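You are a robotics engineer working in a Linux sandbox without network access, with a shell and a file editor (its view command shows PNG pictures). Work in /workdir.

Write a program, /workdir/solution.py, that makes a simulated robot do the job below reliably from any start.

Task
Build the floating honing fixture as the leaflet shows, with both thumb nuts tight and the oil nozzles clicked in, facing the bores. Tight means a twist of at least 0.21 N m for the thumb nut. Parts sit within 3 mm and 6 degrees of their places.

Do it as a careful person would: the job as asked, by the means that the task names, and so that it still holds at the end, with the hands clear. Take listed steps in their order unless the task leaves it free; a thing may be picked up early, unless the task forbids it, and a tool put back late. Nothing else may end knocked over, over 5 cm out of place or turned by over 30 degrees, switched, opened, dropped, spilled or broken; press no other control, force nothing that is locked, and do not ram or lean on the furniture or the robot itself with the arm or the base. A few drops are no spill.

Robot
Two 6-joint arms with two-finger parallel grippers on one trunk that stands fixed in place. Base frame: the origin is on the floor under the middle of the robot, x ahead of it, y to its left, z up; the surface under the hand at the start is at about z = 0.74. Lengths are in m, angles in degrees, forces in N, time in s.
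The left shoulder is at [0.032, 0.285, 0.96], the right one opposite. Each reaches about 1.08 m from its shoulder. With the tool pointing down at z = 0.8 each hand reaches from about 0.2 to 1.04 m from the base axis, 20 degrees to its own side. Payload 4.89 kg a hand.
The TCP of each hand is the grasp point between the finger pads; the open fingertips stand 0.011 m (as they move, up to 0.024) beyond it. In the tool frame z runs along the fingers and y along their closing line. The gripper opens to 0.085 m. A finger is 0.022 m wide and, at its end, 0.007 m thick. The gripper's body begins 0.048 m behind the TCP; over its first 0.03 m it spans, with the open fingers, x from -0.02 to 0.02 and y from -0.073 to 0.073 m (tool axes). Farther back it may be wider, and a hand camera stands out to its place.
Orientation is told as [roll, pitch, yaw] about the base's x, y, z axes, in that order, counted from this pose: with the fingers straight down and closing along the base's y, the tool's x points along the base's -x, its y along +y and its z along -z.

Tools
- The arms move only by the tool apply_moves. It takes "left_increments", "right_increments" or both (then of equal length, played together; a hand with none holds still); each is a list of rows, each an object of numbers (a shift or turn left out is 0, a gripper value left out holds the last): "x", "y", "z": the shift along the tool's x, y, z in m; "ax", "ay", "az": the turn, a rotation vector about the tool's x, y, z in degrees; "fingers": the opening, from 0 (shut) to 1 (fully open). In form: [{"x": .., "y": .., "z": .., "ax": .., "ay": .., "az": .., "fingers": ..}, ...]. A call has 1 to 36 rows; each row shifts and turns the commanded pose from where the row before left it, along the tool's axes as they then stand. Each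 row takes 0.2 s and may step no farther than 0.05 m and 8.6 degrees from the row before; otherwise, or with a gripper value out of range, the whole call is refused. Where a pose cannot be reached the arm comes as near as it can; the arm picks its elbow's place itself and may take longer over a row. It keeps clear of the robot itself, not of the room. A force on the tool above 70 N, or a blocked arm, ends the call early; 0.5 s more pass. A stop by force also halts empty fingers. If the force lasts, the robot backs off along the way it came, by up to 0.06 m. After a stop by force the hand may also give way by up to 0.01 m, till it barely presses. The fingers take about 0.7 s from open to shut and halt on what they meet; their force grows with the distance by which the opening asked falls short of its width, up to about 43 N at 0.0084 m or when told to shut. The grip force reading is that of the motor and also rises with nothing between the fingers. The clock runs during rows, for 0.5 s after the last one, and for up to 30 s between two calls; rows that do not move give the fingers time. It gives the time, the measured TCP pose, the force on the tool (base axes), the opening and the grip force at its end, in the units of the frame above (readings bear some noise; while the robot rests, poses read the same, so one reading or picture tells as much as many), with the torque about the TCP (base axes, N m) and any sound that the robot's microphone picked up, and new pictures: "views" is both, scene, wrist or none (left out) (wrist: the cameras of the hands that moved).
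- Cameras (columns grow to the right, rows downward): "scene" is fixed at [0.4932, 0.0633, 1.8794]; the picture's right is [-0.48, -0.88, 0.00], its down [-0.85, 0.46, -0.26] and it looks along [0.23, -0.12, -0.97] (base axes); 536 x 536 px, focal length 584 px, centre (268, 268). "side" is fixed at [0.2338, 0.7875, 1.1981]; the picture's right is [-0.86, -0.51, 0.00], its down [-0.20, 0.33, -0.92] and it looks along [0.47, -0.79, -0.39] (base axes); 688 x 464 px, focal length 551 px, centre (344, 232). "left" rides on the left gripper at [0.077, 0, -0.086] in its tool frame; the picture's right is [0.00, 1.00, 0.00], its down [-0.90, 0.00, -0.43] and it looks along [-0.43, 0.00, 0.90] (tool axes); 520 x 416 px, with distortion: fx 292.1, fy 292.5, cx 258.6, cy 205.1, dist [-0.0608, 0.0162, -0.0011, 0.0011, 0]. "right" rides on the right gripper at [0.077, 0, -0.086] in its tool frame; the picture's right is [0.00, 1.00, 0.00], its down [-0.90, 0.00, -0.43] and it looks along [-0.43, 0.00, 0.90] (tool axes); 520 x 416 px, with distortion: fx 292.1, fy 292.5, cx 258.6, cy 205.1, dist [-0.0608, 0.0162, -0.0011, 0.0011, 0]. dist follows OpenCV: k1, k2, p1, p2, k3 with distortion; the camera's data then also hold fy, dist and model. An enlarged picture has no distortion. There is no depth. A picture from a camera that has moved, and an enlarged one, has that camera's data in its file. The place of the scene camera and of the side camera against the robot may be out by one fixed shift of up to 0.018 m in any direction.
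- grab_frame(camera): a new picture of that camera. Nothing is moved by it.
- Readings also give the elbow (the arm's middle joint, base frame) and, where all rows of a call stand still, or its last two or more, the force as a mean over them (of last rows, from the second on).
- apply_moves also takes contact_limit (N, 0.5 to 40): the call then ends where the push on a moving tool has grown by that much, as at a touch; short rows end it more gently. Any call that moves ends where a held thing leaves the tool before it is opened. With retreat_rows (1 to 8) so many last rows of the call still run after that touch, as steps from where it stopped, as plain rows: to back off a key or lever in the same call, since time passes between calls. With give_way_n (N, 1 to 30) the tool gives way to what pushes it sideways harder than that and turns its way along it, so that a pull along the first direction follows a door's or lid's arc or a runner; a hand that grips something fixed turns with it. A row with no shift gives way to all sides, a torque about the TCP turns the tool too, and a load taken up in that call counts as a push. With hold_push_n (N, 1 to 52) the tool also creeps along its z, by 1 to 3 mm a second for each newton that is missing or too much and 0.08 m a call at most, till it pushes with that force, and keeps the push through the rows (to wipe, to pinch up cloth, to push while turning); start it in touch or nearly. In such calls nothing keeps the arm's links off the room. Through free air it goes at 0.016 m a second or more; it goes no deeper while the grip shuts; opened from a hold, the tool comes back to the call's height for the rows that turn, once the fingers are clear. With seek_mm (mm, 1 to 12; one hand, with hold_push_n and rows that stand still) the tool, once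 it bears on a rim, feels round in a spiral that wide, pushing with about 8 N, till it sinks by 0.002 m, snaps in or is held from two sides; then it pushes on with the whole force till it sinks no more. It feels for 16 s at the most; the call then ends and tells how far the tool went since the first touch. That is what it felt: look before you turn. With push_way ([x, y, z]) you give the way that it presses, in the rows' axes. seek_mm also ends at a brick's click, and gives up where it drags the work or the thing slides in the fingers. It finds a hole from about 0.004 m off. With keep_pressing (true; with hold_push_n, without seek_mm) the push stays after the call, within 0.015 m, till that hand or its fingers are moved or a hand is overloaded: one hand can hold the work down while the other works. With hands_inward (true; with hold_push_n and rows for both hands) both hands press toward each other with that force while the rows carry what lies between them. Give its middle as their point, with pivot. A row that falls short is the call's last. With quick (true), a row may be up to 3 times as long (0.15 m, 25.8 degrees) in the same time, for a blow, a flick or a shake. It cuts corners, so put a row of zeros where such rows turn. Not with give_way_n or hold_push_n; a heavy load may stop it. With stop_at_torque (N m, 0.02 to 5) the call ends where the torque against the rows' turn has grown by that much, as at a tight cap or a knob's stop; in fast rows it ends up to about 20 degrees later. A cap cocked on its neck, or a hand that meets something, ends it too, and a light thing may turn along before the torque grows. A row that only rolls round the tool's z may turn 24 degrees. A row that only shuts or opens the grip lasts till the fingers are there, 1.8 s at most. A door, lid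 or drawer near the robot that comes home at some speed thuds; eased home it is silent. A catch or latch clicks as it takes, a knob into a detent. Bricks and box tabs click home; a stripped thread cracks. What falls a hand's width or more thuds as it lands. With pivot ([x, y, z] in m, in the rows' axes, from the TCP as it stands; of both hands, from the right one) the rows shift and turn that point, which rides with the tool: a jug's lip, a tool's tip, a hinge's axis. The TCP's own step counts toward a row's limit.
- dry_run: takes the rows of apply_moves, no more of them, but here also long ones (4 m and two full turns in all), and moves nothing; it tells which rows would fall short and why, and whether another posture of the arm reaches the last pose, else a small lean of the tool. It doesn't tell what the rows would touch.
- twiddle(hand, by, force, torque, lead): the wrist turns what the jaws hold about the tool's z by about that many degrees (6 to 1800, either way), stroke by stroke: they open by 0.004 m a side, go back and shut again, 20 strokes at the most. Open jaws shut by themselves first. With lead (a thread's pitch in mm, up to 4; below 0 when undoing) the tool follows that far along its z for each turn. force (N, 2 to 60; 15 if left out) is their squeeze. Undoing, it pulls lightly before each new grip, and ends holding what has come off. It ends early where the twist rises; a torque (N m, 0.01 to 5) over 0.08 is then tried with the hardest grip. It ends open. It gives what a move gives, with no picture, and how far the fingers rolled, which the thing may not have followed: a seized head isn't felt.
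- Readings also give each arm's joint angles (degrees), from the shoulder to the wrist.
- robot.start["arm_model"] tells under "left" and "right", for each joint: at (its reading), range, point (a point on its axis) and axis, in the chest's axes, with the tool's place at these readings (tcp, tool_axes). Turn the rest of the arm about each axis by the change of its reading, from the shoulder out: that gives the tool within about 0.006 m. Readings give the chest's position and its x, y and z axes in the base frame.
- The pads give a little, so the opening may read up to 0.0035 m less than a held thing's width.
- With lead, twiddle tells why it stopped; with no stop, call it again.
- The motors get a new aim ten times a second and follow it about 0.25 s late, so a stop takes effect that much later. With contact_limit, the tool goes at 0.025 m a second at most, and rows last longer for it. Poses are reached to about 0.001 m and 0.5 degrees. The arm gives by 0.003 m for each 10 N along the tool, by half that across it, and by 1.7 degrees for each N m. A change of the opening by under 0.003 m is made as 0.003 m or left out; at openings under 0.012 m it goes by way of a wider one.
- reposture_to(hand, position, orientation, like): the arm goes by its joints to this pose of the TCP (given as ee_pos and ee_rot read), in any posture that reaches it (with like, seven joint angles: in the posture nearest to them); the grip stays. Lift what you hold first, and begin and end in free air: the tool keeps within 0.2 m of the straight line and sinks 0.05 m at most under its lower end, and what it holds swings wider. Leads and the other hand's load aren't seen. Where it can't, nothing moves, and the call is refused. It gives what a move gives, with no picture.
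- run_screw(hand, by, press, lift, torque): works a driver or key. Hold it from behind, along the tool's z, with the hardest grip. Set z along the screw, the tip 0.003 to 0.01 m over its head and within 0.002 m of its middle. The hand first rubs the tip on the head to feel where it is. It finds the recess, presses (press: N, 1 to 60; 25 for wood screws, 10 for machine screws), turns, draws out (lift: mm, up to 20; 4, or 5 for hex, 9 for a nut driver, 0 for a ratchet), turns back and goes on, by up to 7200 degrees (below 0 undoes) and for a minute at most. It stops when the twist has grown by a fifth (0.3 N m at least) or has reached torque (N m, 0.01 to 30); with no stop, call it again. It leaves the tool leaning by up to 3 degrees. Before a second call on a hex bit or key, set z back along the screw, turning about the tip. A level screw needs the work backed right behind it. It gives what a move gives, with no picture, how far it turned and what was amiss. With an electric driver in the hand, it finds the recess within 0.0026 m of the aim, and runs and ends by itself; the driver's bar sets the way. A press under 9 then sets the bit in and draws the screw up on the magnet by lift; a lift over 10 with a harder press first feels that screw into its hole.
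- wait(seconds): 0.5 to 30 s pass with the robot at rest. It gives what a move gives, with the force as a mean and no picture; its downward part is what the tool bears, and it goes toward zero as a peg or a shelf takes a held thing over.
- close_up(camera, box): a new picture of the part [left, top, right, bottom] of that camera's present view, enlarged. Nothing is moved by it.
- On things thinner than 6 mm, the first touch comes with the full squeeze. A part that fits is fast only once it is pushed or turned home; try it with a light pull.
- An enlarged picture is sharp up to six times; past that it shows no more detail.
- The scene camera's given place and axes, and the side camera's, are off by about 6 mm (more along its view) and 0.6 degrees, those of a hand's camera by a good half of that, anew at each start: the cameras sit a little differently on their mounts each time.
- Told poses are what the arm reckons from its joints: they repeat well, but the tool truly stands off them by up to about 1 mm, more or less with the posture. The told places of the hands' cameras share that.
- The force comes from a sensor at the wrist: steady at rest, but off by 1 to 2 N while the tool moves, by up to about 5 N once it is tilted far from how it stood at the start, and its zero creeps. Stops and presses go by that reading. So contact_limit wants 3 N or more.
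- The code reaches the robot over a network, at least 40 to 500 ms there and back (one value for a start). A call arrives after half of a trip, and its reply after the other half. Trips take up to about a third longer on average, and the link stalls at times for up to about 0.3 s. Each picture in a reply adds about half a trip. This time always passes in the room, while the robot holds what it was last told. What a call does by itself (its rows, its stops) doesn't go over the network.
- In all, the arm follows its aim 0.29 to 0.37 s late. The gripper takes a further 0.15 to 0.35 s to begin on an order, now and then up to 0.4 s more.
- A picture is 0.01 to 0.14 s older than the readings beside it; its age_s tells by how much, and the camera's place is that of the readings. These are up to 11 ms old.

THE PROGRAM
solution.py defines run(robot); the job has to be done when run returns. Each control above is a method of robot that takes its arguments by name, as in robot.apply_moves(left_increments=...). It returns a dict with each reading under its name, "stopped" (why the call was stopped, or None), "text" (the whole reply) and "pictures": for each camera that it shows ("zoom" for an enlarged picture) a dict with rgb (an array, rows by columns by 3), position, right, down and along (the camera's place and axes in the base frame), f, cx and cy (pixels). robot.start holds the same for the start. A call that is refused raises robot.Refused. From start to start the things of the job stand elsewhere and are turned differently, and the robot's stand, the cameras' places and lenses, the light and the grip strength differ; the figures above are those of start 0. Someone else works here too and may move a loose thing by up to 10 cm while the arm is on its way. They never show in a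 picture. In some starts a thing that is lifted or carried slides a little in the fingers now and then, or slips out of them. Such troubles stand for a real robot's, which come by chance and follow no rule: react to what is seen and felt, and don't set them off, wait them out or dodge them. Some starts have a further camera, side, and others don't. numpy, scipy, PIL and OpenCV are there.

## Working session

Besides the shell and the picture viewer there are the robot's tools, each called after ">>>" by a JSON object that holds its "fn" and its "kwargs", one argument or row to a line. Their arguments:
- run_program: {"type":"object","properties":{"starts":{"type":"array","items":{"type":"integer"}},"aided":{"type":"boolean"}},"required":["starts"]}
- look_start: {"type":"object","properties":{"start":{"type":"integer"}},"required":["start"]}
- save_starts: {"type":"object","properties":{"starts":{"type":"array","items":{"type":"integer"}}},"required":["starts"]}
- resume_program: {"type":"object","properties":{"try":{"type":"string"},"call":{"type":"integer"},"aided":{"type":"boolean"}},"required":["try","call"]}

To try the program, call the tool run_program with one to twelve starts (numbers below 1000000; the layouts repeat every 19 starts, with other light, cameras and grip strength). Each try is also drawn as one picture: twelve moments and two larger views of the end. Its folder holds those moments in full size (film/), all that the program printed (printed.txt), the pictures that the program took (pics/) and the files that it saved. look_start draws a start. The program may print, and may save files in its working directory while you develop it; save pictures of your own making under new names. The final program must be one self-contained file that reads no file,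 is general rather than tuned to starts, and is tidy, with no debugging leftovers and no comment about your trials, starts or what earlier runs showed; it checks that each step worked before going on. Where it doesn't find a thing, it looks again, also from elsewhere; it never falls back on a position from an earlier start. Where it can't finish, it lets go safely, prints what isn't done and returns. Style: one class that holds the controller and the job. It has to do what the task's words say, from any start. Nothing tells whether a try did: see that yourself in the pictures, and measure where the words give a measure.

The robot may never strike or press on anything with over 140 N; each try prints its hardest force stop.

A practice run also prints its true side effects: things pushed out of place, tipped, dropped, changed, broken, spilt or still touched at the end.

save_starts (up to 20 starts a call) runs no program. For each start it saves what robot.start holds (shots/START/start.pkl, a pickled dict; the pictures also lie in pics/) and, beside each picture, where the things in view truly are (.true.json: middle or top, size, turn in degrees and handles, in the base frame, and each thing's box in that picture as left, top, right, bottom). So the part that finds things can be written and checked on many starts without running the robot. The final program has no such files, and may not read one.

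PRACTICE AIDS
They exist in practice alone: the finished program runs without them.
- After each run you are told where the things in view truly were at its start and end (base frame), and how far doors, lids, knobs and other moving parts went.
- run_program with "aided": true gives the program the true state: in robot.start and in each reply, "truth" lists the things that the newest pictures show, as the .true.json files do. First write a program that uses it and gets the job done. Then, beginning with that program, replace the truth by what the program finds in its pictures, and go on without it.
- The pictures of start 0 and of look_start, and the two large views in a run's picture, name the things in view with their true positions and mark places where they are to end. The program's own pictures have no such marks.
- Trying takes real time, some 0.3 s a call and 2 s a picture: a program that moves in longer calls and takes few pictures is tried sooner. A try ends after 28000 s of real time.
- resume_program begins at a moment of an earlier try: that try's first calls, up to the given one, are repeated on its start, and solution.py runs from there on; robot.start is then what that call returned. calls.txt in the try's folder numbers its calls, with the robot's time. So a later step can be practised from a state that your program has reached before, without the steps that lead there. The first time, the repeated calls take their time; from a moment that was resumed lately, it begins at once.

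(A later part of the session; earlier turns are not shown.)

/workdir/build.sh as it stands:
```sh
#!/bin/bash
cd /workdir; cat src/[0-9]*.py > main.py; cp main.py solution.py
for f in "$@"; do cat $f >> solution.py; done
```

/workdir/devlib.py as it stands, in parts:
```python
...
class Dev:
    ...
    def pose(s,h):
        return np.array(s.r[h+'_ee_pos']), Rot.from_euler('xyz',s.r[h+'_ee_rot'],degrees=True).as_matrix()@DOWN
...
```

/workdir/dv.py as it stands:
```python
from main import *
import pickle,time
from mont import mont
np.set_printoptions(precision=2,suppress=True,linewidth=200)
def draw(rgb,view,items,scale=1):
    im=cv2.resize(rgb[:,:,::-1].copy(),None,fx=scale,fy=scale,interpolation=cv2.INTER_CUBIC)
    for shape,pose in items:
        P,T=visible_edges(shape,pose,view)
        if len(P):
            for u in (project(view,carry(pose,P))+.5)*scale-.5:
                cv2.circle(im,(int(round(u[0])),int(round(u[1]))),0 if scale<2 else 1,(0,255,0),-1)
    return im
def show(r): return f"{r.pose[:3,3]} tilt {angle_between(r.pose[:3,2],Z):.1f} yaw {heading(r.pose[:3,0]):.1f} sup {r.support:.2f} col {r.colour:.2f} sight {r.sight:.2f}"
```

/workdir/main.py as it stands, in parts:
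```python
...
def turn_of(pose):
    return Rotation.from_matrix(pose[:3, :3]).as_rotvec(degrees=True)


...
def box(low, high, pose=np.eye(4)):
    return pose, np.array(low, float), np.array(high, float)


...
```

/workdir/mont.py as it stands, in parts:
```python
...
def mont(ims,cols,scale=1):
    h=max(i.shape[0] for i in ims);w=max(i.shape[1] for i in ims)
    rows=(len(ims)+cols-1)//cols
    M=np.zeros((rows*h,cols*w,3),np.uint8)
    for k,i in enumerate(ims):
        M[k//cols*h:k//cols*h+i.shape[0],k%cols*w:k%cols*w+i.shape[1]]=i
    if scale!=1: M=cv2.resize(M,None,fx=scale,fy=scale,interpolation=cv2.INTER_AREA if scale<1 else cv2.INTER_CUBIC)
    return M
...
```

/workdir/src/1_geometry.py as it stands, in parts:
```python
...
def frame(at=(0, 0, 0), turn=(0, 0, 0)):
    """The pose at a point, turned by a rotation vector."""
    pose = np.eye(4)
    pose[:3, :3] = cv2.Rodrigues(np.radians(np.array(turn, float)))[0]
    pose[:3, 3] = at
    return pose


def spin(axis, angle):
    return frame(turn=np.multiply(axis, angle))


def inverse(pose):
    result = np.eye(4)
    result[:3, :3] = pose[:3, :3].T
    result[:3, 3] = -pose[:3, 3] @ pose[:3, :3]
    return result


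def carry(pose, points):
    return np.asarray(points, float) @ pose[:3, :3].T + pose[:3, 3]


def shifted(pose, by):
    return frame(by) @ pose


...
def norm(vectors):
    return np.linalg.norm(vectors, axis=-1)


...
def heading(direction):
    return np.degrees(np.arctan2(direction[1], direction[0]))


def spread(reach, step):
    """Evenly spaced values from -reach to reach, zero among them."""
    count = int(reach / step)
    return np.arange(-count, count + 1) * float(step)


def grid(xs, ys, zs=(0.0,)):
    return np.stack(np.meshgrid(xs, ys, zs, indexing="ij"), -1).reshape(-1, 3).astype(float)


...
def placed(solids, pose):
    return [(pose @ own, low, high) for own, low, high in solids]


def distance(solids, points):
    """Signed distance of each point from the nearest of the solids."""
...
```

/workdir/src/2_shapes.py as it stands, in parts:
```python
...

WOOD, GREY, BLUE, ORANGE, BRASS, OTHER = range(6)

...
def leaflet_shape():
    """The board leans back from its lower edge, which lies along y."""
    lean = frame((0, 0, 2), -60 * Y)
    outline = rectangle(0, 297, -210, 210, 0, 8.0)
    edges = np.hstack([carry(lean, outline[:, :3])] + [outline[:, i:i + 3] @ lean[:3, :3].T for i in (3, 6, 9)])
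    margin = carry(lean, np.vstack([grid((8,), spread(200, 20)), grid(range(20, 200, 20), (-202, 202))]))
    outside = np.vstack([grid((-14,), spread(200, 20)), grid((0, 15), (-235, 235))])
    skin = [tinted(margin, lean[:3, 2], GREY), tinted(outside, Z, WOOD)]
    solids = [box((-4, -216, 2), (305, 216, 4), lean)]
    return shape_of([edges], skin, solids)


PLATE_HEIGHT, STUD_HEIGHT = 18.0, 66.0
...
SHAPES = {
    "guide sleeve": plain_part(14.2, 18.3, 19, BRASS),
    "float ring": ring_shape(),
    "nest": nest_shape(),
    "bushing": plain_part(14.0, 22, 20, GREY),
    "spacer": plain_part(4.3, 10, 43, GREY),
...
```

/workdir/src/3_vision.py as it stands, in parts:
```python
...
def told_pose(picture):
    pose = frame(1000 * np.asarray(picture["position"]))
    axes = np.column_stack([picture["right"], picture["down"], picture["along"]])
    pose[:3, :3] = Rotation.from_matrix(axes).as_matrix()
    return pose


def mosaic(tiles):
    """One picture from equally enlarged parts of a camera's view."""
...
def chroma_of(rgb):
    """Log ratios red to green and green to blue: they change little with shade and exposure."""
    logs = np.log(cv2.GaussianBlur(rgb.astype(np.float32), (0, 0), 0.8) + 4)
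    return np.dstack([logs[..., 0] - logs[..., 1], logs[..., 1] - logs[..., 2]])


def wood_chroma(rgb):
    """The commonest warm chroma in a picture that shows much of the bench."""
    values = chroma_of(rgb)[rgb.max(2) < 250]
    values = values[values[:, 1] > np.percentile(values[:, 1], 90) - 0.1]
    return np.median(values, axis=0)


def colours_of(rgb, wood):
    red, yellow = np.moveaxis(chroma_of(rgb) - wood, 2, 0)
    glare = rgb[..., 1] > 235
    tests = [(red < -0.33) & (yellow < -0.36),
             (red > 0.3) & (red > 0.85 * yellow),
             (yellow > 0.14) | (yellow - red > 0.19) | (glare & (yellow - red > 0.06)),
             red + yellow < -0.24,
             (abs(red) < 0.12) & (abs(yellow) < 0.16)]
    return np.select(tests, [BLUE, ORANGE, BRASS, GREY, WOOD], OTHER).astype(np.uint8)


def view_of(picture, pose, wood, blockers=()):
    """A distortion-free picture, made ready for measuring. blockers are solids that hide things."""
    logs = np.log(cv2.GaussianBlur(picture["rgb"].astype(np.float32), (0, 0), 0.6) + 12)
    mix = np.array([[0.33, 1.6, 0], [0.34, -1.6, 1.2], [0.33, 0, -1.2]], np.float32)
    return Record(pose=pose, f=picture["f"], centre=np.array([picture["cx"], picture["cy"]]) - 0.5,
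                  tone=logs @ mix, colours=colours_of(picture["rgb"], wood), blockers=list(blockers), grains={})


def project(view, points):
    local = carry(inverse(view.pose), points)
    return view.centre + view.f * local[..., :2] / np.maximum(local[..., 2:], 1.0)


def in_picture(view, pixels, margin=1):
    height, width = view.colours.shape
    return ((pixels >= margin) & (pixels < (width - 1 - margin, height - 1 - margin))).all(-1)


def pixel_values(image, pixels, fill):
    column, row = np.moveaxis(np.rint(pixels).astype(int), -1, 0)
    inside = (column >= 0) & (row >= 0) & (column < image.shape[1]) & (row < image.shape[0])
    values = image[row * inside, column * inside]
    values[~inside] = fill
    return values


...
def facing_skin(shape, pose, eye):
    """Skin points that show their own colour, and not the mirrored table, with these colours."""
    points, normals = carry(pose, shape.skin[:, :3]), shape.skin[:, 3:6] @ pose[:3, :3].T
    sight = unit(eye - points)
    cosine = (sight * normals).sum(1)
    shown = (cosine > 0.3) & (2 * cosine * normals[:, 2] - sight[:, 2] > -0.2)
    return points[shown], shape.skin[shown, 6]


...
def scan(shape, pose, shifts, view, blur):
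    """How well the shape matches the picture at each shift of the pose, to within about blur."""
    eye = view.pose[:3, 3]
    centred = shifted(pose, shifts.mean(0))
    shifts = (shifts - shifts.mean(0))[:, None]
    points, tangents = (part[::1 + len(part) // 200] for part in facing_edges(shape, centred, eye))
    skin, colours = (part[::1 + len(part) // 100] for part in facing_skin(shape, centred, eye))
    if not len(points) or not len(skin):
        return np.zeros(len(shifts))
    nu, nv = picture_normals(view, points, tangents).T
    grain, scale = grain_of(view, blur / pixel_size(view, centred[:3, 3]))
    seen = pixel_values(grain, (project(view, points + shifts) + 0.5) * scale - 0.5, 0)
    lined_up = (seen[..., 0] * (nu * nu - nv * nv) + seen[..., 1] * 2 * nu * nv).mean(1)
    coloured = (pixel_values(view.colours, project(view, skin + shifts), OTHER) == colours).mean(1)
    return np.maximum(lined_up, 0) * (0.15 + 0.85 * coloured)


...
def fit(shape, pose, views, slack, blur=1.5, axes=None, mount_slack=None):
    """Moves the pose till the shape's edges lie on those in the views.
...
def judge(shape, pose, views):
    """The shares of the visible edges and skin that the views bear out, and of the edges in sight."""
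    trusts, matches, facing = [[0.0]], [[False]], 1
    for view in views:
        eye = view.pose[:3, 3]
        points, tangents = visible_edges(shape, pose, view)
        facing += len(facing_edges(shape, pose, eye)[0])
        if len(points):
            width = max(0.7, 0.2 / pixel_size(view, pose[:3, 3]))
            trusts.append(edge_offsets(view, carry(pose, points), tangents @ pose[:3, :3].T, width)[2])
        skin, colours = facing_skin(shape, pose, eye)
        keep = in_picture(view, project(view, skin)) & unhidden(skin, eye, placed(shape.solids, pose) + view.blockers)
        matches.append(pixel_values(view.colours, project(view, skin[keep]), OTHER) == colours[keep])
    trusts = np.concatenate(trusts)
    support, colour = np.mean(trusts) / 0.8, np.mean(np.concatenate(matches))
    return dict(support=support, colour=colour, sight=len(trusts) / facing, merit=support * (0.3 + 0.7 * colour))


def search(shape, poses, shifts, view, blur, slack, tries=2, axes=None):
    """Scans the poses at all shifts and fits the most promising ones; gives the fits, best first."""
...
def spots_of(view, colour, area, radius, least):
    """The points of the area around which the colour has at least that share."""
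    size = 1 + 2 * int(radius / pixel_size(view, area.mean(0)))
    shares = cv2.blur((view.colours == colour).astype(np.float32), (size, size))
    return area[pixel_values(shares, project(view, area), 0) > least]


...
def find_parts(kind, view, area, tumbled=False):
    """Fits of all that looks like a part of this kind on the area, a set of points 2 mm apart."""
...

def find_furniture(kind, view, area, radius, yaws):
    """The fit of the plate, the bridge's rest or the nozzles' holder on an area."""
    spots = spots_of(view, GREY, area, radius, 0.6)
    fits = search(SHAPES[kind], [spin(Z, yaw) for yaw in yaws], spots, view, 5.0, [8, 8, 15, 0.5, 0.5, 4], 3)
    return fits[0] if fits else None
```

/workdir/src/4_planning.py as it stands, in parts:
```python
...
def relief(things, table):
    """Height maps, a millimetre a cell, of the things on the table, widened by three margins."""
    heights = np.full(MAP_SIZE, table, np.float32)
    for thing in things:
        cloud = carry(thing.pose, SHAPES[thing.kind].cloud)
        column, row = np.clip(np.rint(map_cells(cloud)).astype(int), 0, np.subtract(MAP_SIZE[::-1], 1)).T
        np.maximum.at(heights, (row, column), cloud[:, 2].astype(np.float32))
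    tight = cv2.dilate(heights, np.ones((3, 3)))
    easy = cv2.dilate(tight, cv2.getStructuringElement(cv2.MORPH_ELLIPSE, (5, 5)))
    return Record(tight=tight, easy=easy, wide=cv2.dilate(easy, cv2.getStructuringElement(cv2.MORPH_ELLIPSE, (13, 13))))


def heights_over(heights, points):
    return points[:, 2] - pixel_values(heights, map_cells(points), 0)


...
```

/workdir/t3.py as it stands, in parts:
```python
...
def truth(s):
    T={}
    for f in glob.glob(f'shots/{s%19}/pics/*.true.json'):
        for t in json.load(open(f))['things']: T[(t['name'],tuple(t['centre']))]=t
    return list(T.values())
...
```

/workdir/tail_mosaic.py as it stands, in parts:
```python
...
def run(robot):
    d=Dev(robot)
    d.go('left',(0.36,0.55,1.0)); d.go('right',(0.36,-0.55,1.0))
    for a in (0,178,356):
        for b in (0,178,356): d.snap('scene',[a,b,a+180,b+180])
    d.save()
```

>>> {"fn": "run_program", "kwargs": {
  "starts": [31,32,33,34,35,36,37]
}}

```text
start 31: the program ran to its end; ended at 11 s after 11 calls; force stops 0; side effects: none; picture: runs/007_start31/film.png
truly, at the start (base frame, m): bronze guide sleeve middle [0.802, 0.421, 0.749], turned 131.0 degrees; brass float ring middle [0.733, 0.115, 0.748], turned 130.0 degrees; black nest middle [0.641, 0.098, 0.749], turned 45.0 degrees; raw bushing middle [0.908, -0.074, 0.75], turned 76.0 degrees; spacer sleeve middle [0.74, -0.202, 0.761], turned 73.0 degrees; bronze guide sleeve middle [0.822, 0.29, 0.749], turned -135.0 degrees; brass float ring middle [0.922, 0.047, 0.748], turned 122.0 degrees; black nest middle [0.697, 0.377, 0.749], turned 155.0 degrees; raw bushing middle [0.627, -0.047, 0.75], turned 108.0 degrees; spacer sleeve middle [0.884, -0.295, 0.761], turned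 -91.0 degrees; blue clamp bridge middle [0.987, 0.426, 0.756], turned -156.0 degrees; thumb nut middle [1.055, -0.237, 0.75], turned 96.0 degrees; oil nozzle middle [0.722, 0.044, 0.745], turned 172.0 degrees; thumb nut middle [0.734, -0.088, 0.75], turned -136.0 degrees; oil nozzle middle [0.989, -0.042, 0.745], turned 121.0 degrees
truly, at the end (base frame, m): bronze guide sleeve middle [0.802, 0.421, 0.749], turned 131.0 degrees; brass float ring middle [0.733, 0.115, 0.748], turned 130.0 degrees; black nest middle [0.641, 0.098, 0.749], turned 45.0 degrees; raw bushing middle [0.908, -0.074, 0.75], turned 76.0 degrees; spacer sleeve middle [0.74, -0.202, 0.761], turned 73.0 degrees; bronze guide sleeve middle [0.822, 0.29, 0.749], turned -135.0 degrees; brass float ring middle [0.922, 0.047, 0.748], turned 122.0 degrees; black nest middle [0.697, 0.377, 0.749], turned 155.0 degrees; raw bushing middle [0.627, -0.047, 0.75], turned 108.0 degrees; spacer sleeve middle [0.884, -0.295, 0.761], turned -91.0 degrees; blue clamp bridge middle [0.987, 0.426, 0.756], turned -156.0 degrees; thumb nut middle [1.055, -0.237, 0.75], turned 96.0 degrees; oil nozzle middle [0.722, 0.044, 0.745], turned 172.0 degrees; thumb nut middle [0.734, -0.088, 0.75], turned -136.0 degrees; oil nozzle middle [0.989, -0.042, 0.745], turned 121.0 degrees
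go left [0.36 0.55 1.  ] err [-0.1 -0.3  0.4] [0. 0. 0.] t 2.7 F [-0.1, 0.2, -0.4] op 0.085 None
go right [ 0.36 -0.55  1.  ] err [-0.1 -0.2 -0.4] [0. 0. 0.] t 6.0 F [0.8, 0.3, 0.1] op 0.085 None

start 32: the program ran to its end; ended at 11 s after 11 calls; force stops 0; side effects: none; picture: runs/007_start32/film.png
truly, at the start (base frame, m): bronze guide sleeve middle [0.724, -0.105, 0.749], turned 29.0 degrees; brass float ring middle [0.934, 0.004, 0.748], turned -65.0 degrees; black nest middle [0.626, 0.283, 0.749], turned 72.0 degrees; raw bushing middle [0.712, -0.403, 0.75], turned -54.0 degrees; spacer sleeve middle [0.845, -0.53, 0.761], turned 102.0 degrees; bronze guide sleeve middle [0.97, -0.116, 0.749], turned 154.0 degrees; brass float ring middle [0.826, 0.406, 0.748], turned 146.0 degrees; black nest middle [0.766, 0.096, 0.749], turned 55.0 degrees; raw bushing middle [0.869, -0.47, 0.75], turned 31.0 degrees; spacer sleeve middle [0.89, -0.211, 0.761], turned -146.0 degrees; blue clamp bridge middle [0.967, 0.124, 0.762], turned -90.0 degrees; thumb nut middle [0.786, -0.546, 0.75], turned 70.0 degrees; oil nozzle middle [0.632, -0.209, 0.745], turned -104.0 degrees; thumb nut middle [0.81, -0.336, 0.75], turned 116.0 degrees; oil nozzle middle [0.949, -0.232, 0.745], turned 14.0 degrees
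truly, at the end (base frame, m): bronze guide sleeve middle [0.724, -0.105, 0.749], turned 29.0 degrees; brass float ring middle [0.934, 0.004, 0.748], turned -65.0 degrees; black nest middle [0.626, 0.283, 0.749], turned 72.0 degrees; raw bushing middle [0.712, -0.403, 0.75], turned -54.0 degrees; spacer sleeve middle [0.845, -0.53, 0.761], turned 102.0 degrees; bronze guide sleeve middle [0.97, -0.116, 0.749], turned 154.0 degrees; brass float ring middle [0.826, 0.406, 0.748], turned 146.0 degrees; black nest middle [0.766, 0.096, 0.749], turned 55.0 degrees; raw bushing middle [0.869, -0.47, 0.75], turned 31.0 degrees; spacer sleeve middle [0.89, -0.211, 0.761], turned -146.0 degrees; blue clamp bridge middle [0.967, 0.124, 0.762], turned -90.0 degrees; thumb nut middle [0.786, -0.546, 0.75], turned 70.0 degrees; oil nozzle middle [0.632, -0.209, 0.745], turned -104.0 degrees; thumb nut middle [0.81, -0.336, 0.75], turned 116.0 degrees; oil nozzle middle [0.949, -0.232, 0.745], turned 14.0 degrees
go left [0.36 0.55 1.  ] err [-0.6 -0.3  0.5] [0. 0. 0.] t 3.1 F [0.1, 0.8, 0.3] op 0.0852 None
go right [ 0.36 -0.55  1.  ] err [-0.2 -0.1  0.2] [0. 0. 0.] t 5.6 F [0.0, 0.1, 0.3] op 0.0852 None

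start 33: the program ran to its end; ended at 7 s after 11 calls; force stops 0; side effects: none; picture: runs/007_start33/film.png
truly, at the start (base frame, m): bronze guide sleeve middle [0.687, 0.477, 0.749], turned -61.0 degrees; brass float ring middle [0.662, 0.331, 0.748], turned 34.0 degrees; black nest middle [0.691, 0.124, 0.749], turned 81.0 degrees; raw bushing middle [0.981, 0.035, 0.75], turned -166.0 degrees; spacer sleeve middle [0.876, -0.222, 0.761], turned -153.0 degrees; bronze guide sleeve middle [0.907, 0.058, 0.749], turned -68.0 degrees; brass float ring middle [0.922, 0.13, 0.748], turned 169.0 degrees; black nest middle [1.015, 0.225, 0.749], turned 177.0 degrees; raw bushing middle [0.715, 0.008, 0.75], turned 66.0 degrees; spacer sleeve middle [0.82, -0.164, 0.761], turned -159.0 degrees; blue clamp bridge middle [0.914, 0.411, 0.746], turned -13.0 degrees; thumb nut middle [0.986, -0.11, 0.75], turned -121.0 degrees; oil nozzle middle [0.711, -0.087, 0.745], turned 156.0 degrees; thumb nut middle [0.697, -0.249, 0.75], turned 152.0 degrees; oil nozzle middle [0.947, -0.447, 0.745], turned -100.0 degrees
truly, at the end (base frame, m): bronze guide sleeve middle [0.687, 0.477, 0.749], turned -61.0 degrees; brass float ring middle [0.662, 0.331, 0.748], turned 34.0 degrees; black nest middle [0.691, 0.124, 0.749], turned 81.0 degrees; raw bushing middle [0.981, 0.035, 0.75], turned -166.0 degrees; spacer sleeve middle [0.876, -0.222, 0.761], turned -153.0 degrees; bronze guide sleeve middle [0.907, 0.058, 0.749], turned -68.0 degrees; brass float ring middle [0.922, 0.13, 0.748], turned 169.0 degrees; black nest middle [1.015, 0.225, 0.749], turned 177.0 degrees; raw bushing middle [0.715, 0.008, 0.75], turned 66.0 degrees; spacer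 sleeve middle [0.82, -0.164, 0.761], turned -159.0 degrees; blue clamp bridge middle [0.914, 0.411, 0.746], turned -13.0 degrees; thumb nut middle [0.986, -0.11, 0.75], turned -121.0 degrees; oil nozzle middle [0.711, -0.087, 0.745], turned 156.0 degrees; thumb nut middle [0.697, -0.249, 0.75], turned 152.0 degrees; oil nozzle middle [0.947, -0.447, 0.745], turned -100.0 degrees
go left [0.36 0.55 1.  ] err [-0.6 -0.7  0.1] [0. 0. 0.] t 2.6 F [0.4, -0.4, 0.5] op 0.0852 None
go right [ 0.36 -0.55  1.  ] err [0.4 0.8 0. ] [0. 0. 0.] t 5.6 F [0.1, -0.6, 0.0] op 0.0852 None

start 34: the program ran to its end; ended at 7 s after 11 calls; force stops 0; side effects: none; picture: runs/007_start34/film.png
truly, at the start (base frame, m): bronze guide sleeve middle [0.747, 0.165, 0.749], turned 6.0 degrees; brass float ring middle [0.916, -0.009, 0.748], turned 147.0 degrees; black nest middle [0.665, 0.038, 0.749], turned 106.0 degrees; raw bushing middle [0.857, -0.167, 0.75], turned 100.0 degrees; spacer sleeve middle [0.712, -0.304, 0.761], turned 167.0 degrees; bronze guide sleeve middle [0.753, 0.478, 0.749], turned -60.0 degrees; brass float ring middle [0.808, 0.288, 0.748], turned -18.0 degrees; black nest middle [0.697, 0.35, 0.749], turned -173.0 degrees; raw bushing middle [0.758, -0.218, 0.75], turned 80.0 degrees; spacer sleeve middle [0.779, -0.287, 0.761], turned 47.0 degrees; blue clamp bridge middle [0.783, 0.407, 0.752], turned -102.0 degrees; thumb nut middle [0.684, -0.044, 0.75], turned -79.0 degrees; oil nozzle middle [0.738, 0.011, 0.754], turned 164.0 degrees; thumb nut middle [0.707, -0.114, 0.75], turned 179.0 degrees; oil nozzle middle [0.848, -0.432, 0.745], turned 84.0 degrees
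truly, at the end (base frame, m): bronze guide sleeve middle [0.747, 0.165, 0.749], turned 6.0 degrees; brass float ring middle [0.916, -0.009, 0.748], turned 147.0 degrees; black nest middle [0.665, 0.038, 0.749], turned 106.0 degrees; raw bushing middle [0.857, -0.167, 0.75], turned 100.0 degrees; spacer sleeve middle [0.712, -0.304, 0.761], turned 167.0 degrees; bronze guide sleeve middle [0.753, 0.478, 0.749], turned -60.0 degrees; brass float ring middle [0.808, 0.288, 0.748], turned -18.0 degrees; black nest middle [0.697, 0.35, 0.749], turned -173.0 degrees; raw bushing middle [0.758, -0.218, 0.75], turned 80.0 degrees; spacer sleeve middle [0.779, -0.287, 0.761], turned 47.0 degrees; blue clamp bridge middle [0.783, 0.407, 0.752], turned -102.0 degrees; thumb nut middle [0.684, -0.044, 0.75], turned -79.0 degrees; oil nozzle middle [0.738, 0.011, 0.754], turned 164.0 degrees; thumb nut middle [0.707, -0.114, 0.75], turned 179.0 degrees; oil nozzle middle [0.848, -0.432, 0.745], turned 84.0 degrees
go left [0.36 0.55 1.  ] err [-0.1 -0.5  0.2] [0. 0. 0.] t 2.5 F [0.7, 0.2, 0.4] op 0.0852 None
go right [ 0.36 -0.55  1.  ] err [-0.3  0.6  0. ] [0. 0. 0.] t 5.2 F [0.2, 0.2, 0.5] op 0.0852 None

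start 35: the program ran to its end; ended at 7 s after 11 calls; force stops 0; side effects: none; picture: runs/007_start35/film.png
truly, at the start (base frame, m): bronze guide sleeve middle [0.575, 0.322, 0.749], turned -151.0 degrees; brass float ring middle [0.901, 0.427, 0.748], turned 16.0 degrees; black nest middle [0.604, 0.234, 0.749], turned -89.0 degrees; raw bushing middle [0.824, -0.314, 0.75], turned -82.0 degrees; spacer sleeve middle [0.889, -0.45, 0.761], turned 93.0 degrees; bronze guide sleeve middle [0.688, 0.071, 0.749], turned 18.0 degrees; brass float ring middle [0.796, 0.211, 0.748], turned 114.0 degrees; black nest middle [1.012, 0.385, 0.749], turned -120.0 degrees; raw bushing middle [0.754, -0.185, 0.75], turned -102.0 degrees; spacer sleeve middle [0.996, -0.363, 0.761], turned 42.0 degrees; blue clamp bridge middle [0.9, 0.196, 0.746], turned 102.0 degrees; thumb nut middle [0.715, -0.367, 0.75], turned -48.0 degrees; oil nozzle middle [0.939, -0.098, 0.745], turned 16.0 degrees; thumb nut middle [0.856, -0.154, 0.75], turned -53.0 degrees; oil nozzle middle [0.983, -0.306, 0.745], turned 128.0 degrees
truly, at the end (base frame, m): bronze guide sleeve middle [0.575, 0.322, 0.749], turned -151.0 degrees; brass float ring middle [0.901, 0.427, 0.748], turned 16.0 degrees; black nest middle [0.604, 0.234, 0.749], turned -89.0 degrees; raw bushing middle [0.824, -0.314, 0.75], turned -82.0 degrees; spacer sleeve middle [0.889, -0.45, 0.761], turned 93.0 degrees; bronze guide sleeve middle [0.688, 0.071, 0.749], turned 18.0 degrees; brass float ring middle [0.796, 0.211, 0.748], turned 114.0 degrees; black nest middle [1.012, 0.385, 0.749], turned -120.0 degrees; raw bushing middle [0.754, -0.185, 0.75], turned -102.0 degrees; spacer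 sleeve middle [0.996, -0.363, 0.761], turned 42.0 degrees; blue clamp bridge middle [0.9, 0.196, 0.746], turned 102.0 degrees; thumb nut middle [0.715, -0.367, 0.75], turned -48.0 degrees; oil nozzle middle [0.939, -0.098, 0.745], turned 16.0 degrees; thumb nut middle [0.856, -0.154, 0.75], turned -53.0 degrees; oil nozzle middle [0.983, -0.306, 0.745], turned 128.0 degrees
go left [0.36 0.55 1.  ] err [-0.1 -0.4 -1. ] [0. 0. 0.] t 2.9 F [0.4, 0.2, 0.3] op 0.0853 None
go right [ 0.36 -0.55  1.  ] err [-0.6  0.4 -0.8] [0. 0. 0.] t 5.6 F [0.1, 0.6, 0.9] op 0.0853 None

start 36: the program ran to its end; ended at 11 s after 11 calls; force stops 0; side effects: none; picture: runs/007_start36/film.png
truly, at the start (base frame, m): bronze guide sleeve middle [0.945, 0.295, 0.749], turned 86.0 degrees; brass float ring middle [0.864, 0.073, 0.748], turned 80.0 degrees; black nest middle [0.865, 0.369, 0.749], turned 58.0 degrees; raw bushing middle [0.753, -0.015, 0.75], turned -7.0 degrees; spacer sleeve middle [0.845, -0.36, 0.761], turned 84.0 degrees; bronze guide sleeve middle [1.058, 0.339, 0.749], turned 123.0 degrees; brass float ring middle [0.701, 0.079, 0.748], turned -145.0 degrees; black nest middle [0.92, 0.167, 0.749], turned 120.0 degrees; raw bushing middle [0.973, -0.104, 0.75], turned -88.0 degrees; spacer sleeve middle [0.931, -0.518, 0.761], turned 128.0 degrees; blue clamp bridge middle [1.102, 0.216, 0.746], turned -61.0 degrees; thumb nut middle [0.762, -0.267, 0.75], turned 143.0 degrees; oil nozzle middle [0.663, -0.305, 0.745], turned 10.0 degrees; thumb nut middle [0.861, -0.445, 0.75], turned 109.0 degrees; oil nozzle middle [0.695, -0.096, 0.745], turned 130.0 degrees
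truly, at the end (base frame, m): bronze guide sleeve middle [0.945, 0.295, 0.749], turned 86.0 degrees; brass float ring middle [0.864, 0.073, 0.748], turned 80.0 degrees; black nest middle [0.865, 0.369, 0.749], turned 58.0 degrees; raw bushing middle [0.753, -0.015, 0.75], turned -7.0 degrees; spacer sleeve middle [0.845, -0.36, 0.761], turned 84.0 degrees; bronze guide sleeve middle [1.058, 0.339, 0.749], turned 123.0 degrees; brass float ring middle [0.701, 0.079, 0.748], turned -145.0 degrees; black nest middle [0.92, 0.167, 0.749], turned 120.0 degrees; raw bushing middle [0.973, -0.104, 0.75], turned -88.0 degrees; spacer sleeve middle [0.931, -0.518, 0.761], turned 128.0 degrees; blue clamp bridge middle [1.102, 0.216, 0.746], turned -61.0 degrees; thumb nut middle [0.762, -0.267, 0.75], turned 143.0 degrees; oil nozzle middle [0.663, -0.305, 0.745], turned 10.0 degrees; thumb nut middle [0.861, -0.445, 0.75], turned 109.0 degrees; oil nozzle middle [0.695, -0.096, 0.745], turned 130.0 degrees
go left [0.36 0.55 1.  ] err [-0.5 -0.3 -0.6] [0. 0. 0.] t 3.1 F [-0.2, -0.1, 0.0] op 0.0852 None
go right [ 0.36 -0.55  1.  ] err [-1.   0.3 -0.4] [0. 0. 0.] t 5.7 F [0.9, 0.0, 0.8] op 0.0852 None

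start 37: the program ran to its end; ended at 7 s after 11 calls; force stops 0; side effects: none; picture: runs/007_start37/film.png
truly, at the start (base frame, m): bronze guide sleeve middle [0.688, 0.193, 0.749], turned 85.0 degrees; brass float ring middle [0.982, -0.058, 0.748], turned 89.0 degrees; black nest middle [0.898, 0.37, 0.749], turned 100.0 degrees; raw bushing middle [1.007, -0.332, 0.75], turned -76.0 degrees; spacer sleeve middle [0.769, 0.086, 0.761], turned -53.0 degrees; bronze guide sleeve middle [0.744, 0.021, 0.749], turned 95.0 degrees; brass float ring middle [0.903, 0.154, 0.748], turned -146.0 degrees; black nest middle [0.659, 0.341, 0.749], turned -119.0 degrees; raw bushing middle [0.889, -0.351, 0.75], turned 108.0 degrees; spacer sleeve middle [0.895, -0.122, 0.761], turned -157.0 degrees; blue clamp bridge middle [0.913, 0.143, 0.762], turned -32.0 degrees; thumb nut middle [0.743, -0.113, 0.75], turned 70.0 degrees; oil nozzle middle [0.676, -0.218, 0.745], turned 81.0 degrees; thumb nut middle [0.671, -0.372, 0.75], turned -41.0 degrees; oil nozzle middle [0.945, -0.445, 0.745], turned 117.0 degrees
truly, at the end (base frame, m): bronze guide sleeve middle [0.688, 0.193, 0.749], turned 85.0 degrees; brass float ring middle [0.982, -0.058, 0.748], turned 89.0 degrees; black nest middle [0.898, 0.37, 0.749], turned 100.0 degrees; raw bushing middle [1.007, -0.332, 0.75], turned -76.0 degrees; spacer sleeve middle [0.769, 0.086, 0.761], turned -53.0 degrees; bronze guide sleeve middle [0.744, 0.021, 0.749], turned 95.0 degrees; brass float ring middle [0.903, 0.154, 0.748], turned -146.0 degrees; black nest middle [0.659, 0.341, 0.749], turned -119.0 degrees; raw bushing middle [0.889, -0.351, 0.75], turned 108.0 degrees; spacer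 sleeve middle [0.895, -0.122, 0.761], turned -157.0 degrees; blue clamp bridge middle [0.913, 0.143, 0.762], turned -32.0 degrees; thumb nut middle [0.743, -0.113, 0.75], turned 70.0 degrees; oil nozzle middle [0.676, -0.218, 0.745], turned 81.0 degrees; thumb nut middle [0.671, -0.372, 0.75], turned -41.0 degrees; oil nozzle middle [0.945, -0.445, 0.745], turned 117.0 degrees
go left [0.36 0.55 1.  ] err [-0.7 -0.1 -0.3] [0. 0. 0.] t 2.9 F [-0.2, -0.2, -0.3] op 0.0852 None
go right [ 0.36 -0.55  1.  ] err [-0.8  1.1  0.6] [0. 0. 0.] t 5.8 F [-0.7, 0.5, 0.3] op 0.0852 None
```

```bash
cd /workdir && cat >> src/4_planning.py <<'EOF'


# ---------------------------------------------------------------------------------------------
# What is on the table. A thing is a Record of kind, pose and whether it is loose.
# ---------------------------------------------------------------------------------------------

PART_COUNTS = {"bridge": 1, "nozzle": 2, "float ring": 2, "guide sleeve": 2, "nest": 2, "bushing": 2,
               "thumb nut": 2, "spacer": 2}


def solids_of(things):
    return [solid for thing in things for solid in placed(SHAPES[thing.kind].solids, thing.pose)]


def cloud_of(thing):
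    return carry(thing.pose, SHAPES[thing.kind].cloud)


def centre_of(thing):
    return carry(thing.pose, SHAPES[thing.kind].middle)


def near(things, point, reach):
    return [thing for thing in things if norm(centre_of(thing) - point) < reach + SHAPES[thing.kind].extent]


def without(things, *dropped):
    return [thing for thing in things if not any(thing is other for other in dropped)]


def lacking(things, kind):
    return PART_COUNTS[kind] - sum(thing.kind == kind for thing in things)


def work_area(table, step):
    return grid(range(420, 1250, step), range(-700, 701, step), (table,))


def find_surroundings(view, plate):
    """The bridge's rest, the nozzles' holder and the leaflet, as far as the view shows them."""
    table, yaw = plate.pose[2, 3] - PLATE_HEIGHT, heading(plate.pose[:3, 0])
    area = work_area(table, 6)
    boards = search(SHAPES["leaflet"], [spin(Z, yaw + turn) for turn in spread(15, 3)], area[area[:, 0] > 850],
                    view, 7.0, [10, 10, 1, 0.5, 3, 4])
    things = [Record(kind="leaflet", pose=board.pose, loose=False) for board in boards[:1] if board.merit > 0.5]
    for kind, radius in (("rest", 20), ("holder", 12)):
        area = work_area(table, 4)
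        area = area[heights_over(relief([plate] + things, table).wide, area) > -1]
        fits = search(SHAPES[kind], [spin(Z, yaw)], spots_of(view, GREY, area, radius, 0.6), view, 5.0,
                      [8, 8, 1, 0.3, 0.3, 4], 3)
        things += [Record(kind=kind, pose=found.pose, loose=False) for found in fits[:1] if found.merit > 0.35]
    return things


def find_loose_parts(view, known, table):
    """The parts in a view that the known things do not account for."""
    things, hand = list(known), view.blockers
    area = work_area(table, 2)
    area = area[in_picture(view, project(view, area))]
    for board in (thing for thing in known if thing.kind == "leaflet"):
        behind, beside = carry(inverse(board.pose), area)[:, :2].T
        area = area[(behind < 0) | (abs(beside) > 215)]
    area[:, 2] -= heights_over(relief([thing for thing in known if not thing.loose], table).tight, area)
    for tumbled, kind in product((False, True), PART_COUNTS):
        if lacking(things, kind) and len(area) and not (tumbled and kind in ("bridge", "nozzle")):
            view.blockers = hand + solids_of(thing for thing in things if thing.kind in ("bridge", "leaflet"))
            for found in find_parts(kind, view, area, tumbled):
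                sunk = max(0, table - carry(found.pose, SHAPES[kind].cloud)[:, 2].min())
                ray = carry(found.pose, SHAPES[kind].middle) - view.pose[:3, 3]
                part = Record(kind=kind, pose=shifted(found.pose, ray * sunk / ray[2]), loose=True)
                shared = np.mean(distance(solids_of(near(things, centre_of(part), 120)), cloud_of(part)) < 1)
                doubt = 0.15 * (tumbled or cloud_of(part)[:, 2].min() > table + 8)
                if lacking(things, kind) and found.merit > 0.55 + doubt and found.sight > 0.25 and shared < 0.3:
                    things.append(part)
    return things[len(known):]
EOF
python3 - <<'EOF'
s=open('/workdir/src/3_vision.py').read()
a=s.index('def find_furniture')
s=s[:a]+'''def find_plate(view, table):
    area = grid(range(480, 1100, 5), range(-450, 451, 5), (table + PLATE_HEIGHT,))
    return search(SHAPES["plate"], [spin(Z, yaw) for yaw in spread(60, 4)], spots_of(view, GREY, area, 50, 0.6),
                  view, 5.0, [8, 8, 15, 0.5, 0.5, 4], 3)
'''
open('/workdir/src/3_vision.py','w').write(s)
s=open('/workdir/src/4_planning.py').read()
s=s.replace("cloud = carry(thing.pose, SHAPES[thing.kind].cloud)\n        column","cloud = cloud_of(thing)\n        column")
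open('/workdir/src/4_planning.py','w').write(s)
EOF
./build.sh; cat > t7.py <<'EOF'
from dv import *
from t3 import truth
import sys,glob
KIND={'bronze guide sleeve':'guide sleeve','brass float ring':'float ring','black nest':'nest','raw bushing':'bushing','spacer sleeve':'spacer','blue clamp bridge':'bridge','thumb nut':'thumb nut','oil nozzle':'nozzle'}
SH={'left':np.array([60,420,960.]),'right':np.array([60,-420,960.])}
def prep(s):
    m=mosaic(pickle.load(open(glob.glob(f'runs/00[67]_start{s}/log.pkl')[0],'rb')))
    w=wood_chroma(m['rgb']); v=view_of(m,told_pose(m),w)
    P=find_plate(v,740)[0].pose
    P=frame((*P[:2,3],758),Z*heading(P[:3,0]))
    fit(SHAPES['plate'],P,[v],[.01]*6,4,mount_slack=[15,15,15,.6,.6,.6])
    plate=Record(kind='plate',pose=P,loose=False)
    T=[plate]+find_surroundings(v,plate)
    return m,v,T+find_loose_parts(v,T,740)
if __name__=='__main__':
  W={}
  for s in range(19,38):
    t=time.time(); m,v,T=prep(s); G=truth(s); W[s]=T
    E=[]
    for p in T:
        if p.loose:
            C=np.array([x['centre'] for x in G if KIND[x['name']]==p.kind]+[(0,0,0)])*1000
            c=centre_of(p); E.append((p.kind,(C-c)[np.argmin(norm(C-c))]))
    med=np.median([e for k,e in E],0)
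    print(s,'%.1fs'%(time.time()-t),[t.kind for t in T if not t.loose][1:],'lack',{k:lacking(T,k) for k in PART_COUNTS if lacking(T,k)},med,[(k,(e-med).round()) for k,e in E if norm(e-med)>(15 if k=='nozzle' else 6)])
  pickle.dump(W,open('worlds.pkl','wb'))
EOF
python3 t7.py
```

```text
19 9.2s ['rest', 'holder'] lack {} [ 2.34 -7.4  -0.6 ] [('nest', array([6., 2., 0.]))]
20 8.6s ['rest', 'holder'] lack {} [-3.2  -1.52 -0.5 ] []
21 11.2s ['rest', 'holder'] lack {'guide sleeve': 1} [10.3   3.35 -0.59] [('float ring', array([302., 508., -20.]))]
22 9.3s ['rest', 'holder'] lack {} [-2.73  9.33 -0.58] []
23 9.3s ['rest', 'holder'] lack {} [ 4.68  5.89 -0.5 ] [('bridge', array([ 1.,  2., -7.]))]
24 8.9s ['rest', 'holder'] lack {} [-7.14  9.69 -0.72] [('bridge', array([  5.,   2., -11.])), ('spacer', array([-402.,  -51.,   -1.]))]
25 11.3s ['rest', 'holder'] lack {'float ring': 1} [-6.93 -4.53 -0.65] [('bridge', array([ 3.,  0., -7.]))]
26 9.7s ['rest', 'holder'] lack {'float ring': 1} [ 2.24 -5.44 -0.59] [('bridge', array([  4.,   3., -13.]))]
27 9.3s ['rest', 'holder'] lack {} [-13.69  -7.43  -0.68] [('bridge', array([  3.,   0., -10.]))]
28 9.3s ['rest', 'holder'] lack {} [ 9.03  9.95 -0.71] []
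29 10.1s ['leaflet', 'rest', 'holder'] lack {'float ring': 1, 'guide sleeve': 1} [ 9.67  5.48 -0.35] []
30 8.6s ['rest', 'holder'] lack {} [-0.45  3.57 -0.52] []
31 8.2s ['rest', 'holder'] lack {} [ 0.23  1.16 -0.61] []
32 7.7s ['leaflet', 'holder'] lack {} [-2.17  5.19 -0.69] []
33 9.8s ['rest', 'holder'] lack {'float ring': 1} [ 0.54 -9.33 -0.7 ] []
34 9.7s ['rest', 'holder'] lack {} [12.06  7.25 -0.74] [('bridge', array([  1.,   4., -13.]))]
35 7.8s ['leaflet', 'rest', 'holder'] lack {} [-7.92 -4.87 -0.66] [('bridge', array([ 5., -2., -5.])), ('float ring', array([ 7., -2., -1.])), ('guide sleeve', array([ 6.,  3., -0.])), ('nest', array([ 5.,  3., -0.]))]
36 9.0s ['rest', 'holder'] lack {} [-10.84   3.16  -0.58] [('spacer', array([-6., -0.,  0.]))]
37 9.3s ['leaflet', 'rest', 'holder'] lack {'float ring': 1, 'guide sleeve': 1} [-0.83  2.7  -0.6 ] [('bridge', array([  2.,  -0., -13.]))]
```

```bash
cd /workdir && cat > t8.py <<'EOF'
from t7 import *
import main
for s in (19,21,24,28,30):
    m=mosaic(pickle.load(open(glob.glob(f'runs/00[67]_start{s}/log.pkl')[0],'rb')))
    v=view_of(m,told_pose(m),wood_chroma(m['rgb']))
    P=find_plate(v,740)[0].pose
    P=frame((*P[:2,3],758),Z*heading(P[:3,0]))
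    fit(SHAPES['plate'],P,[v],[.01]*6,4,mount_slack=[15,15,15,.6,.6,.6])
    S=SHAPES['leaflet']; S.solids=[box((0,0,-2),(1,1,-1))]
    A=work_area(740,6)
    r=search(S,[spin(Z,a) for a in spread(12,3)],A[A[:,0]>850],v,7.0,[10,10,20,.5,5,4],2)[0]
    r=fit(S,r.pose,[v],[10,10,20,.5,5,4],3)
    print(show(r),turn_of(spin(Z,-heading(r.pose[:3,0]))@r.pose))
I=[]
for s,at in ((33,(922,130,745)),(33,(662,331,745)),(26,(880,400,745)),(24,(780,-40,750))):
    m=mosaic(pickle.load(open(glob.glob(f'runs/00[67]_start{s}/log.pkl')[0],'rb')))
    v=view_of(m,told_pose(m),wood_chroma(m['rgb'])); u=project(v,np.array(at)).astype(int)
    I.append(m['rgb'][max(0,u[1]-200):u[1]+200,max(0,u[0]-200):u[0]+200,::-1])
cv2.imwrite('v/a.png',mont(I,4))
print([(x['centre']) for x in truth(26) if 'ring' in x['name']],[(x['centre']) for x in truth(24) if 'spacer' in x['name']])
W=pickle.load(open('worlds.pkl','rb')); print([t.pose[:3,3] for t in W[24] if t.kind in('spacer','plate')])
EOF
python3 t8.py
```

```text
[1029.67 -109.92  749.88] tilt 1.5 yaw 5.1 sup 0.94 col 0.98 sight 1.00 [ 0.15  1.52 -0.  ]
[1005.69   11.15  750.22] tilt 1.0 yaw -2.2 sup 0.93 col 0.96 sight 1.00 [-0.08  0.95  0.  ]
[1064.59   22.93  751.81] tilt 1.1 yaw 0.6 sup 0.96 col 0.98 sight 1.00 [ 0.04  1.07 -0.  ]
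[1023.68   23.84  749.84] tilt 1.7 yaw -5.6 sup 0.96 col 0.98 sight 0.87 [ 0.37  1.64 -0.01]
[1053.17  -75.35  751.2 ] tilt 1.7 yaw 0.2 sup 0.94 col 0.98 sight 1.00 [-0.38  1.63  0.01]
[[0.624, 0.174, 0.748], [0.738, 0.377, 0.748]] [[0.611, -0.024, 0.761], [0.814, -0.237, 0.761]]
[array([817.4 ,  90.42, 758.  ]), array([ 821.45, -246.37,  740.07]), array([1221.78, -196.58,  740.97])]
```

View /workdir/v/a.png

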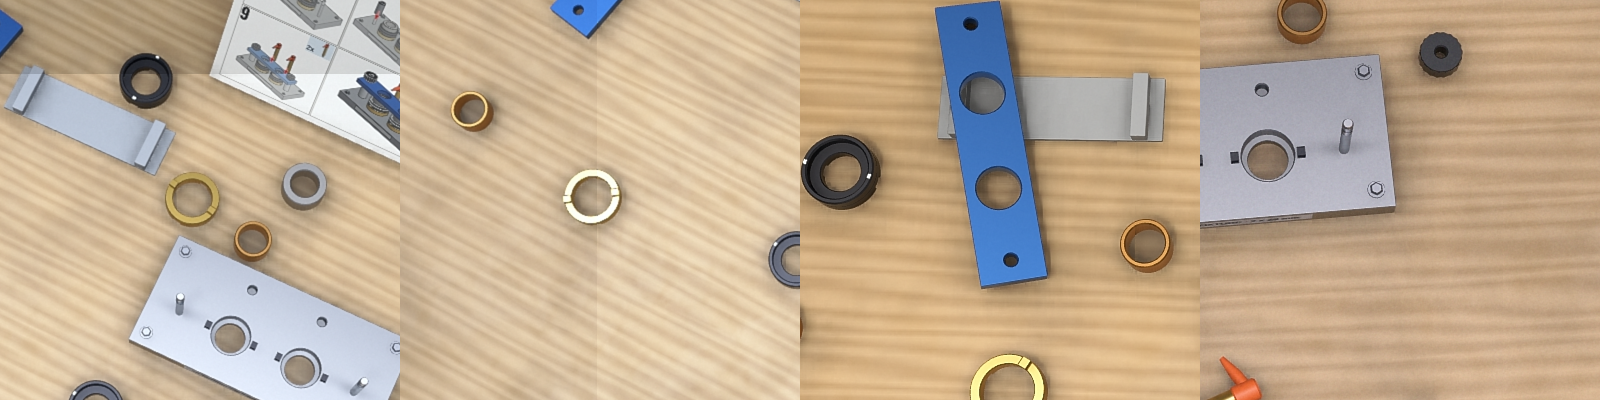

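```bash
cd /workdir && python3 - <<'EOF'
s=open('src/2_shapes.py').read()
s=s.replace("WOOD, GREY, BLUE, ORANGE, BRASS, OTHER = range(6)","OTHER, WOOD, GREY, BLUE, ORANGE, BRASS = 0, 1, 2, 4, 8, 16")
s=s.replace("lean = frame((0, 0, 2), -60 * Y)","lean = frame((0, 0, 12), -58.5 * Y)").replace("[box((-4, -216, 2), (305, 216, 4), lean)]","[box((-10, -216, -2), (303, 216, 0), lean)]")
open('src/2_shapes.py','w').write(s)
s=open('src/3_vision.py').read()
a=s.index('def colours_of'); b=s.index('def view_of')
s=s[:a]+'''def colours_of(rgb, wood):
    """Colour flags for each pixel; glare may be either metal."""
    red, yellow = np.moveaxis(chroma_of(rgb) - wood, 2, 0)
    tests = [(red < -0.33) & (yellow < -0.36),
             (red > 0.3) & (red > 0.85 * yellow),
             (yellow > 0.14) | (yellow - red > 0.19),
             red + yellow < -0.24,
             (abs(red) < 0.12) & (abs(yellow) < 0.16)]
    glare = (rgb[..., 1] > 238) & (yellow - red > 0.03) | (rgb[..., 1] > 249)
    return (np.select(tests, [BLUE, ORANGE, BRASS, GREY, WOOD], OTHER) | BRASS * glare).astype(np.uint8)


def has_colour(view, points, colours):
    return pixel_values(view.colours, project(view, points), OTHER) & colours > 0


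'''+s[b:]
s=s.replace("return points[shown], shape.skin[shown, 6]","return points[shown], shape.skin[shown, 6].astype(np.uint8)")
s=s.replace("(pixel_values(view.colours, project(view, skin + shifts), OTHER) == colours).mean(1)","has_colour(view, skin + shifts, colours).mean(1)")
s=s.replace("pixel_values(view.colours, project(view, skin[keep]), OTHER) == colours[keep]","has_colour(view, skin[keep], colours[keep])")
s=s.replace("(view.colours == colour).astype","(view.colours & colour > 0).astype")
open('src/3_vision.py','w').write(s)
s=open('src/4_planning.py').read()
s=s.replace("""    things = [Record(kind="leaflet", pose=board.pose, loose=False) for board in boards[:1] if board.merit > 0.5]""","""    things = [Record(kind="leaflet", pose=board.pose @ frame(-4 * X), loose=False)
              for board in boards[:1] if board.merit > 0.4]""")
open('src/4_planning.py','w').write(s)
EOF
./build.sh; python3 t7.py; python3 -c "
import cProfile,pstats,t7
cProfile.run('t7.prep(29)','/tmp/p'); pstats.Stats('/tmp/p').sort_stats('cumtime').print_stats(14)" | tail -18 | cut -c1-130
```

```text
19 8.1s ['leaflet', 'rest', 'holder'] lack {} [ 2.34 -7.4  -0.6 ] [('nest', array([6., 2., 0.]))]
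20 8.3s ['leaflet', 'rest', 'holder'] lack {} [-3.2  -1.52 -0.5 ] []
21 10.9s ['leaflet', 'rest', 'holder'] lack {'guide sleeve': 1} [10.3   3.35 -0.59] [('float ring', array([302., 508., -20.]))]
22 8.9s ['leaflet', 'rest', 'holder'] lack {} [-2.73  9.33 -0.58] []
23 8.7s ['leaflet', 'rest', 'holder'] lack {} [ 4.68  5.89 -0.5 ] [('bridge', array([ 1.,  2., -7.]))]
24 7.9s ['leaflet', 'rest', 'holder'] lack {} [-7.15  9.69 -0.72] [('bridge', array([  5.,   2., -11.])), ('spacer', array([-400.,  -52.,   -0.]))]
25 11.4s ['leaflet', 'rest', 'holder'] lack {'float ring': 1} [-6.93 -4.53 -0.65] [('bridge', array([ 3.,  0., -7.]))]
26 8.1s ['leaflet', 'rest', 'holder'] lack {} [ 2.35 -5.42 -0.58] [('bridge', array([  4.,   3., -13.]))]
27 8.4s ['leaflet', 'rest', 'holder'] lack {} [-13.69  -7.43  -0.68] [('bridge', array([  3.,   0., -10.]))]
28 8.0s ['leaflet', 'rest', 'holder'] lack {} [ 9.03  9.95 -0.71] []
29 10.9s ['leaflet', 'rest', 'holder'] lack {'float ring': 1, 'guide sleeve': 1} [ 9.67  5.48 -0.35] []
30 7.9s ['leaflet', 'rest', 'holder'] lack {} [-0.45  3.57 -0.52] []
31 7.5s ['leaflet', 'rest', 'holder'] lack {} [ 0.23  1.16 -0.61] []
32 8.2s ['leaflet', 'holder'] lack {} [-2.17  5.19 -0.69] []
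33 8.5s ['leaflet', 'rest', 'holder'] lack {} [ 0.52 -9.35 -0.82] []
34 9.0s ['leaflet', 'rest', 'holder'] lack {} [12.06  7.25 -0.74] [('bridge', array([  1.,   4., -13.]))]
35 8.0s ['leaflet', 'rest', 'holder'] lack {} [-7.92 -4.87 -0.66] [('bridge', array([ 5., -2., -5.])), ('float ring', array([ 7., -2., -1.])), ('guide sleeve', array([ 6.,  3., -0.])), ('nest', array([ 5.,  3., -0.]))]
36 8.6s ['leaflet', 'rest', 'holder'] lack {} [-10.84   3.16  -0.58] [('spacer', array([-6., -0.,  0.]))]
37 10.5s ['leaflet', 'rest', 'holder'] lack {'float ring': 1, 'guide sleeve': 1} [-0.83  2.7  -0.6 ] [('bridge', array([  2.,  -0., -13.]))]

   ncalls  tottime  percall  cumtime  percall filename:lineno(function)
        1    0.000    0.000   11.745   11.745 {built-in method builtins.exec}
        1    0.001    0.001   11.745   11.745 <string>:1(<module>)
        1    0.000    0.000   11.744   11.744 /workdir/t7.py:6(prep)
       14    0.052    0.004   10.780    0.770 /workdir/main.py:592(search)
      975    1.733    0.002    8.706    0.009 /workdir/main.py:492(scan)
        1    0.008    0.008    7.060    7.060 /workdir/main.py:914(find_loose_parts)
       10    0.014    0.001    6.889    0.689 /workdir/main.py:653(find_parts)
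     7634    2.142    0.000    3.512    0.000 /workdir/main.py:411(project)
        1    0.002    0.002    3.279    3.279 /workdir/main.py:897(find_surroundings)
     2026    2.274    0.001    2.441    0.001 /workdir/main.py:421(pixel_values)
       60    0.078    0.001    1.861    0.031 /workdir/main.py:535(fit)
    18032    1.356    0.000    1.361    0.000 /workdir/main.py:41(carry)
     1035    0.017    0.000    1.237    0.001 /workdir/main.py:399(has_colour)
     1215    0.125    0.000    0.953    0.001 /workdir/main.py:447(facing_edges)
```

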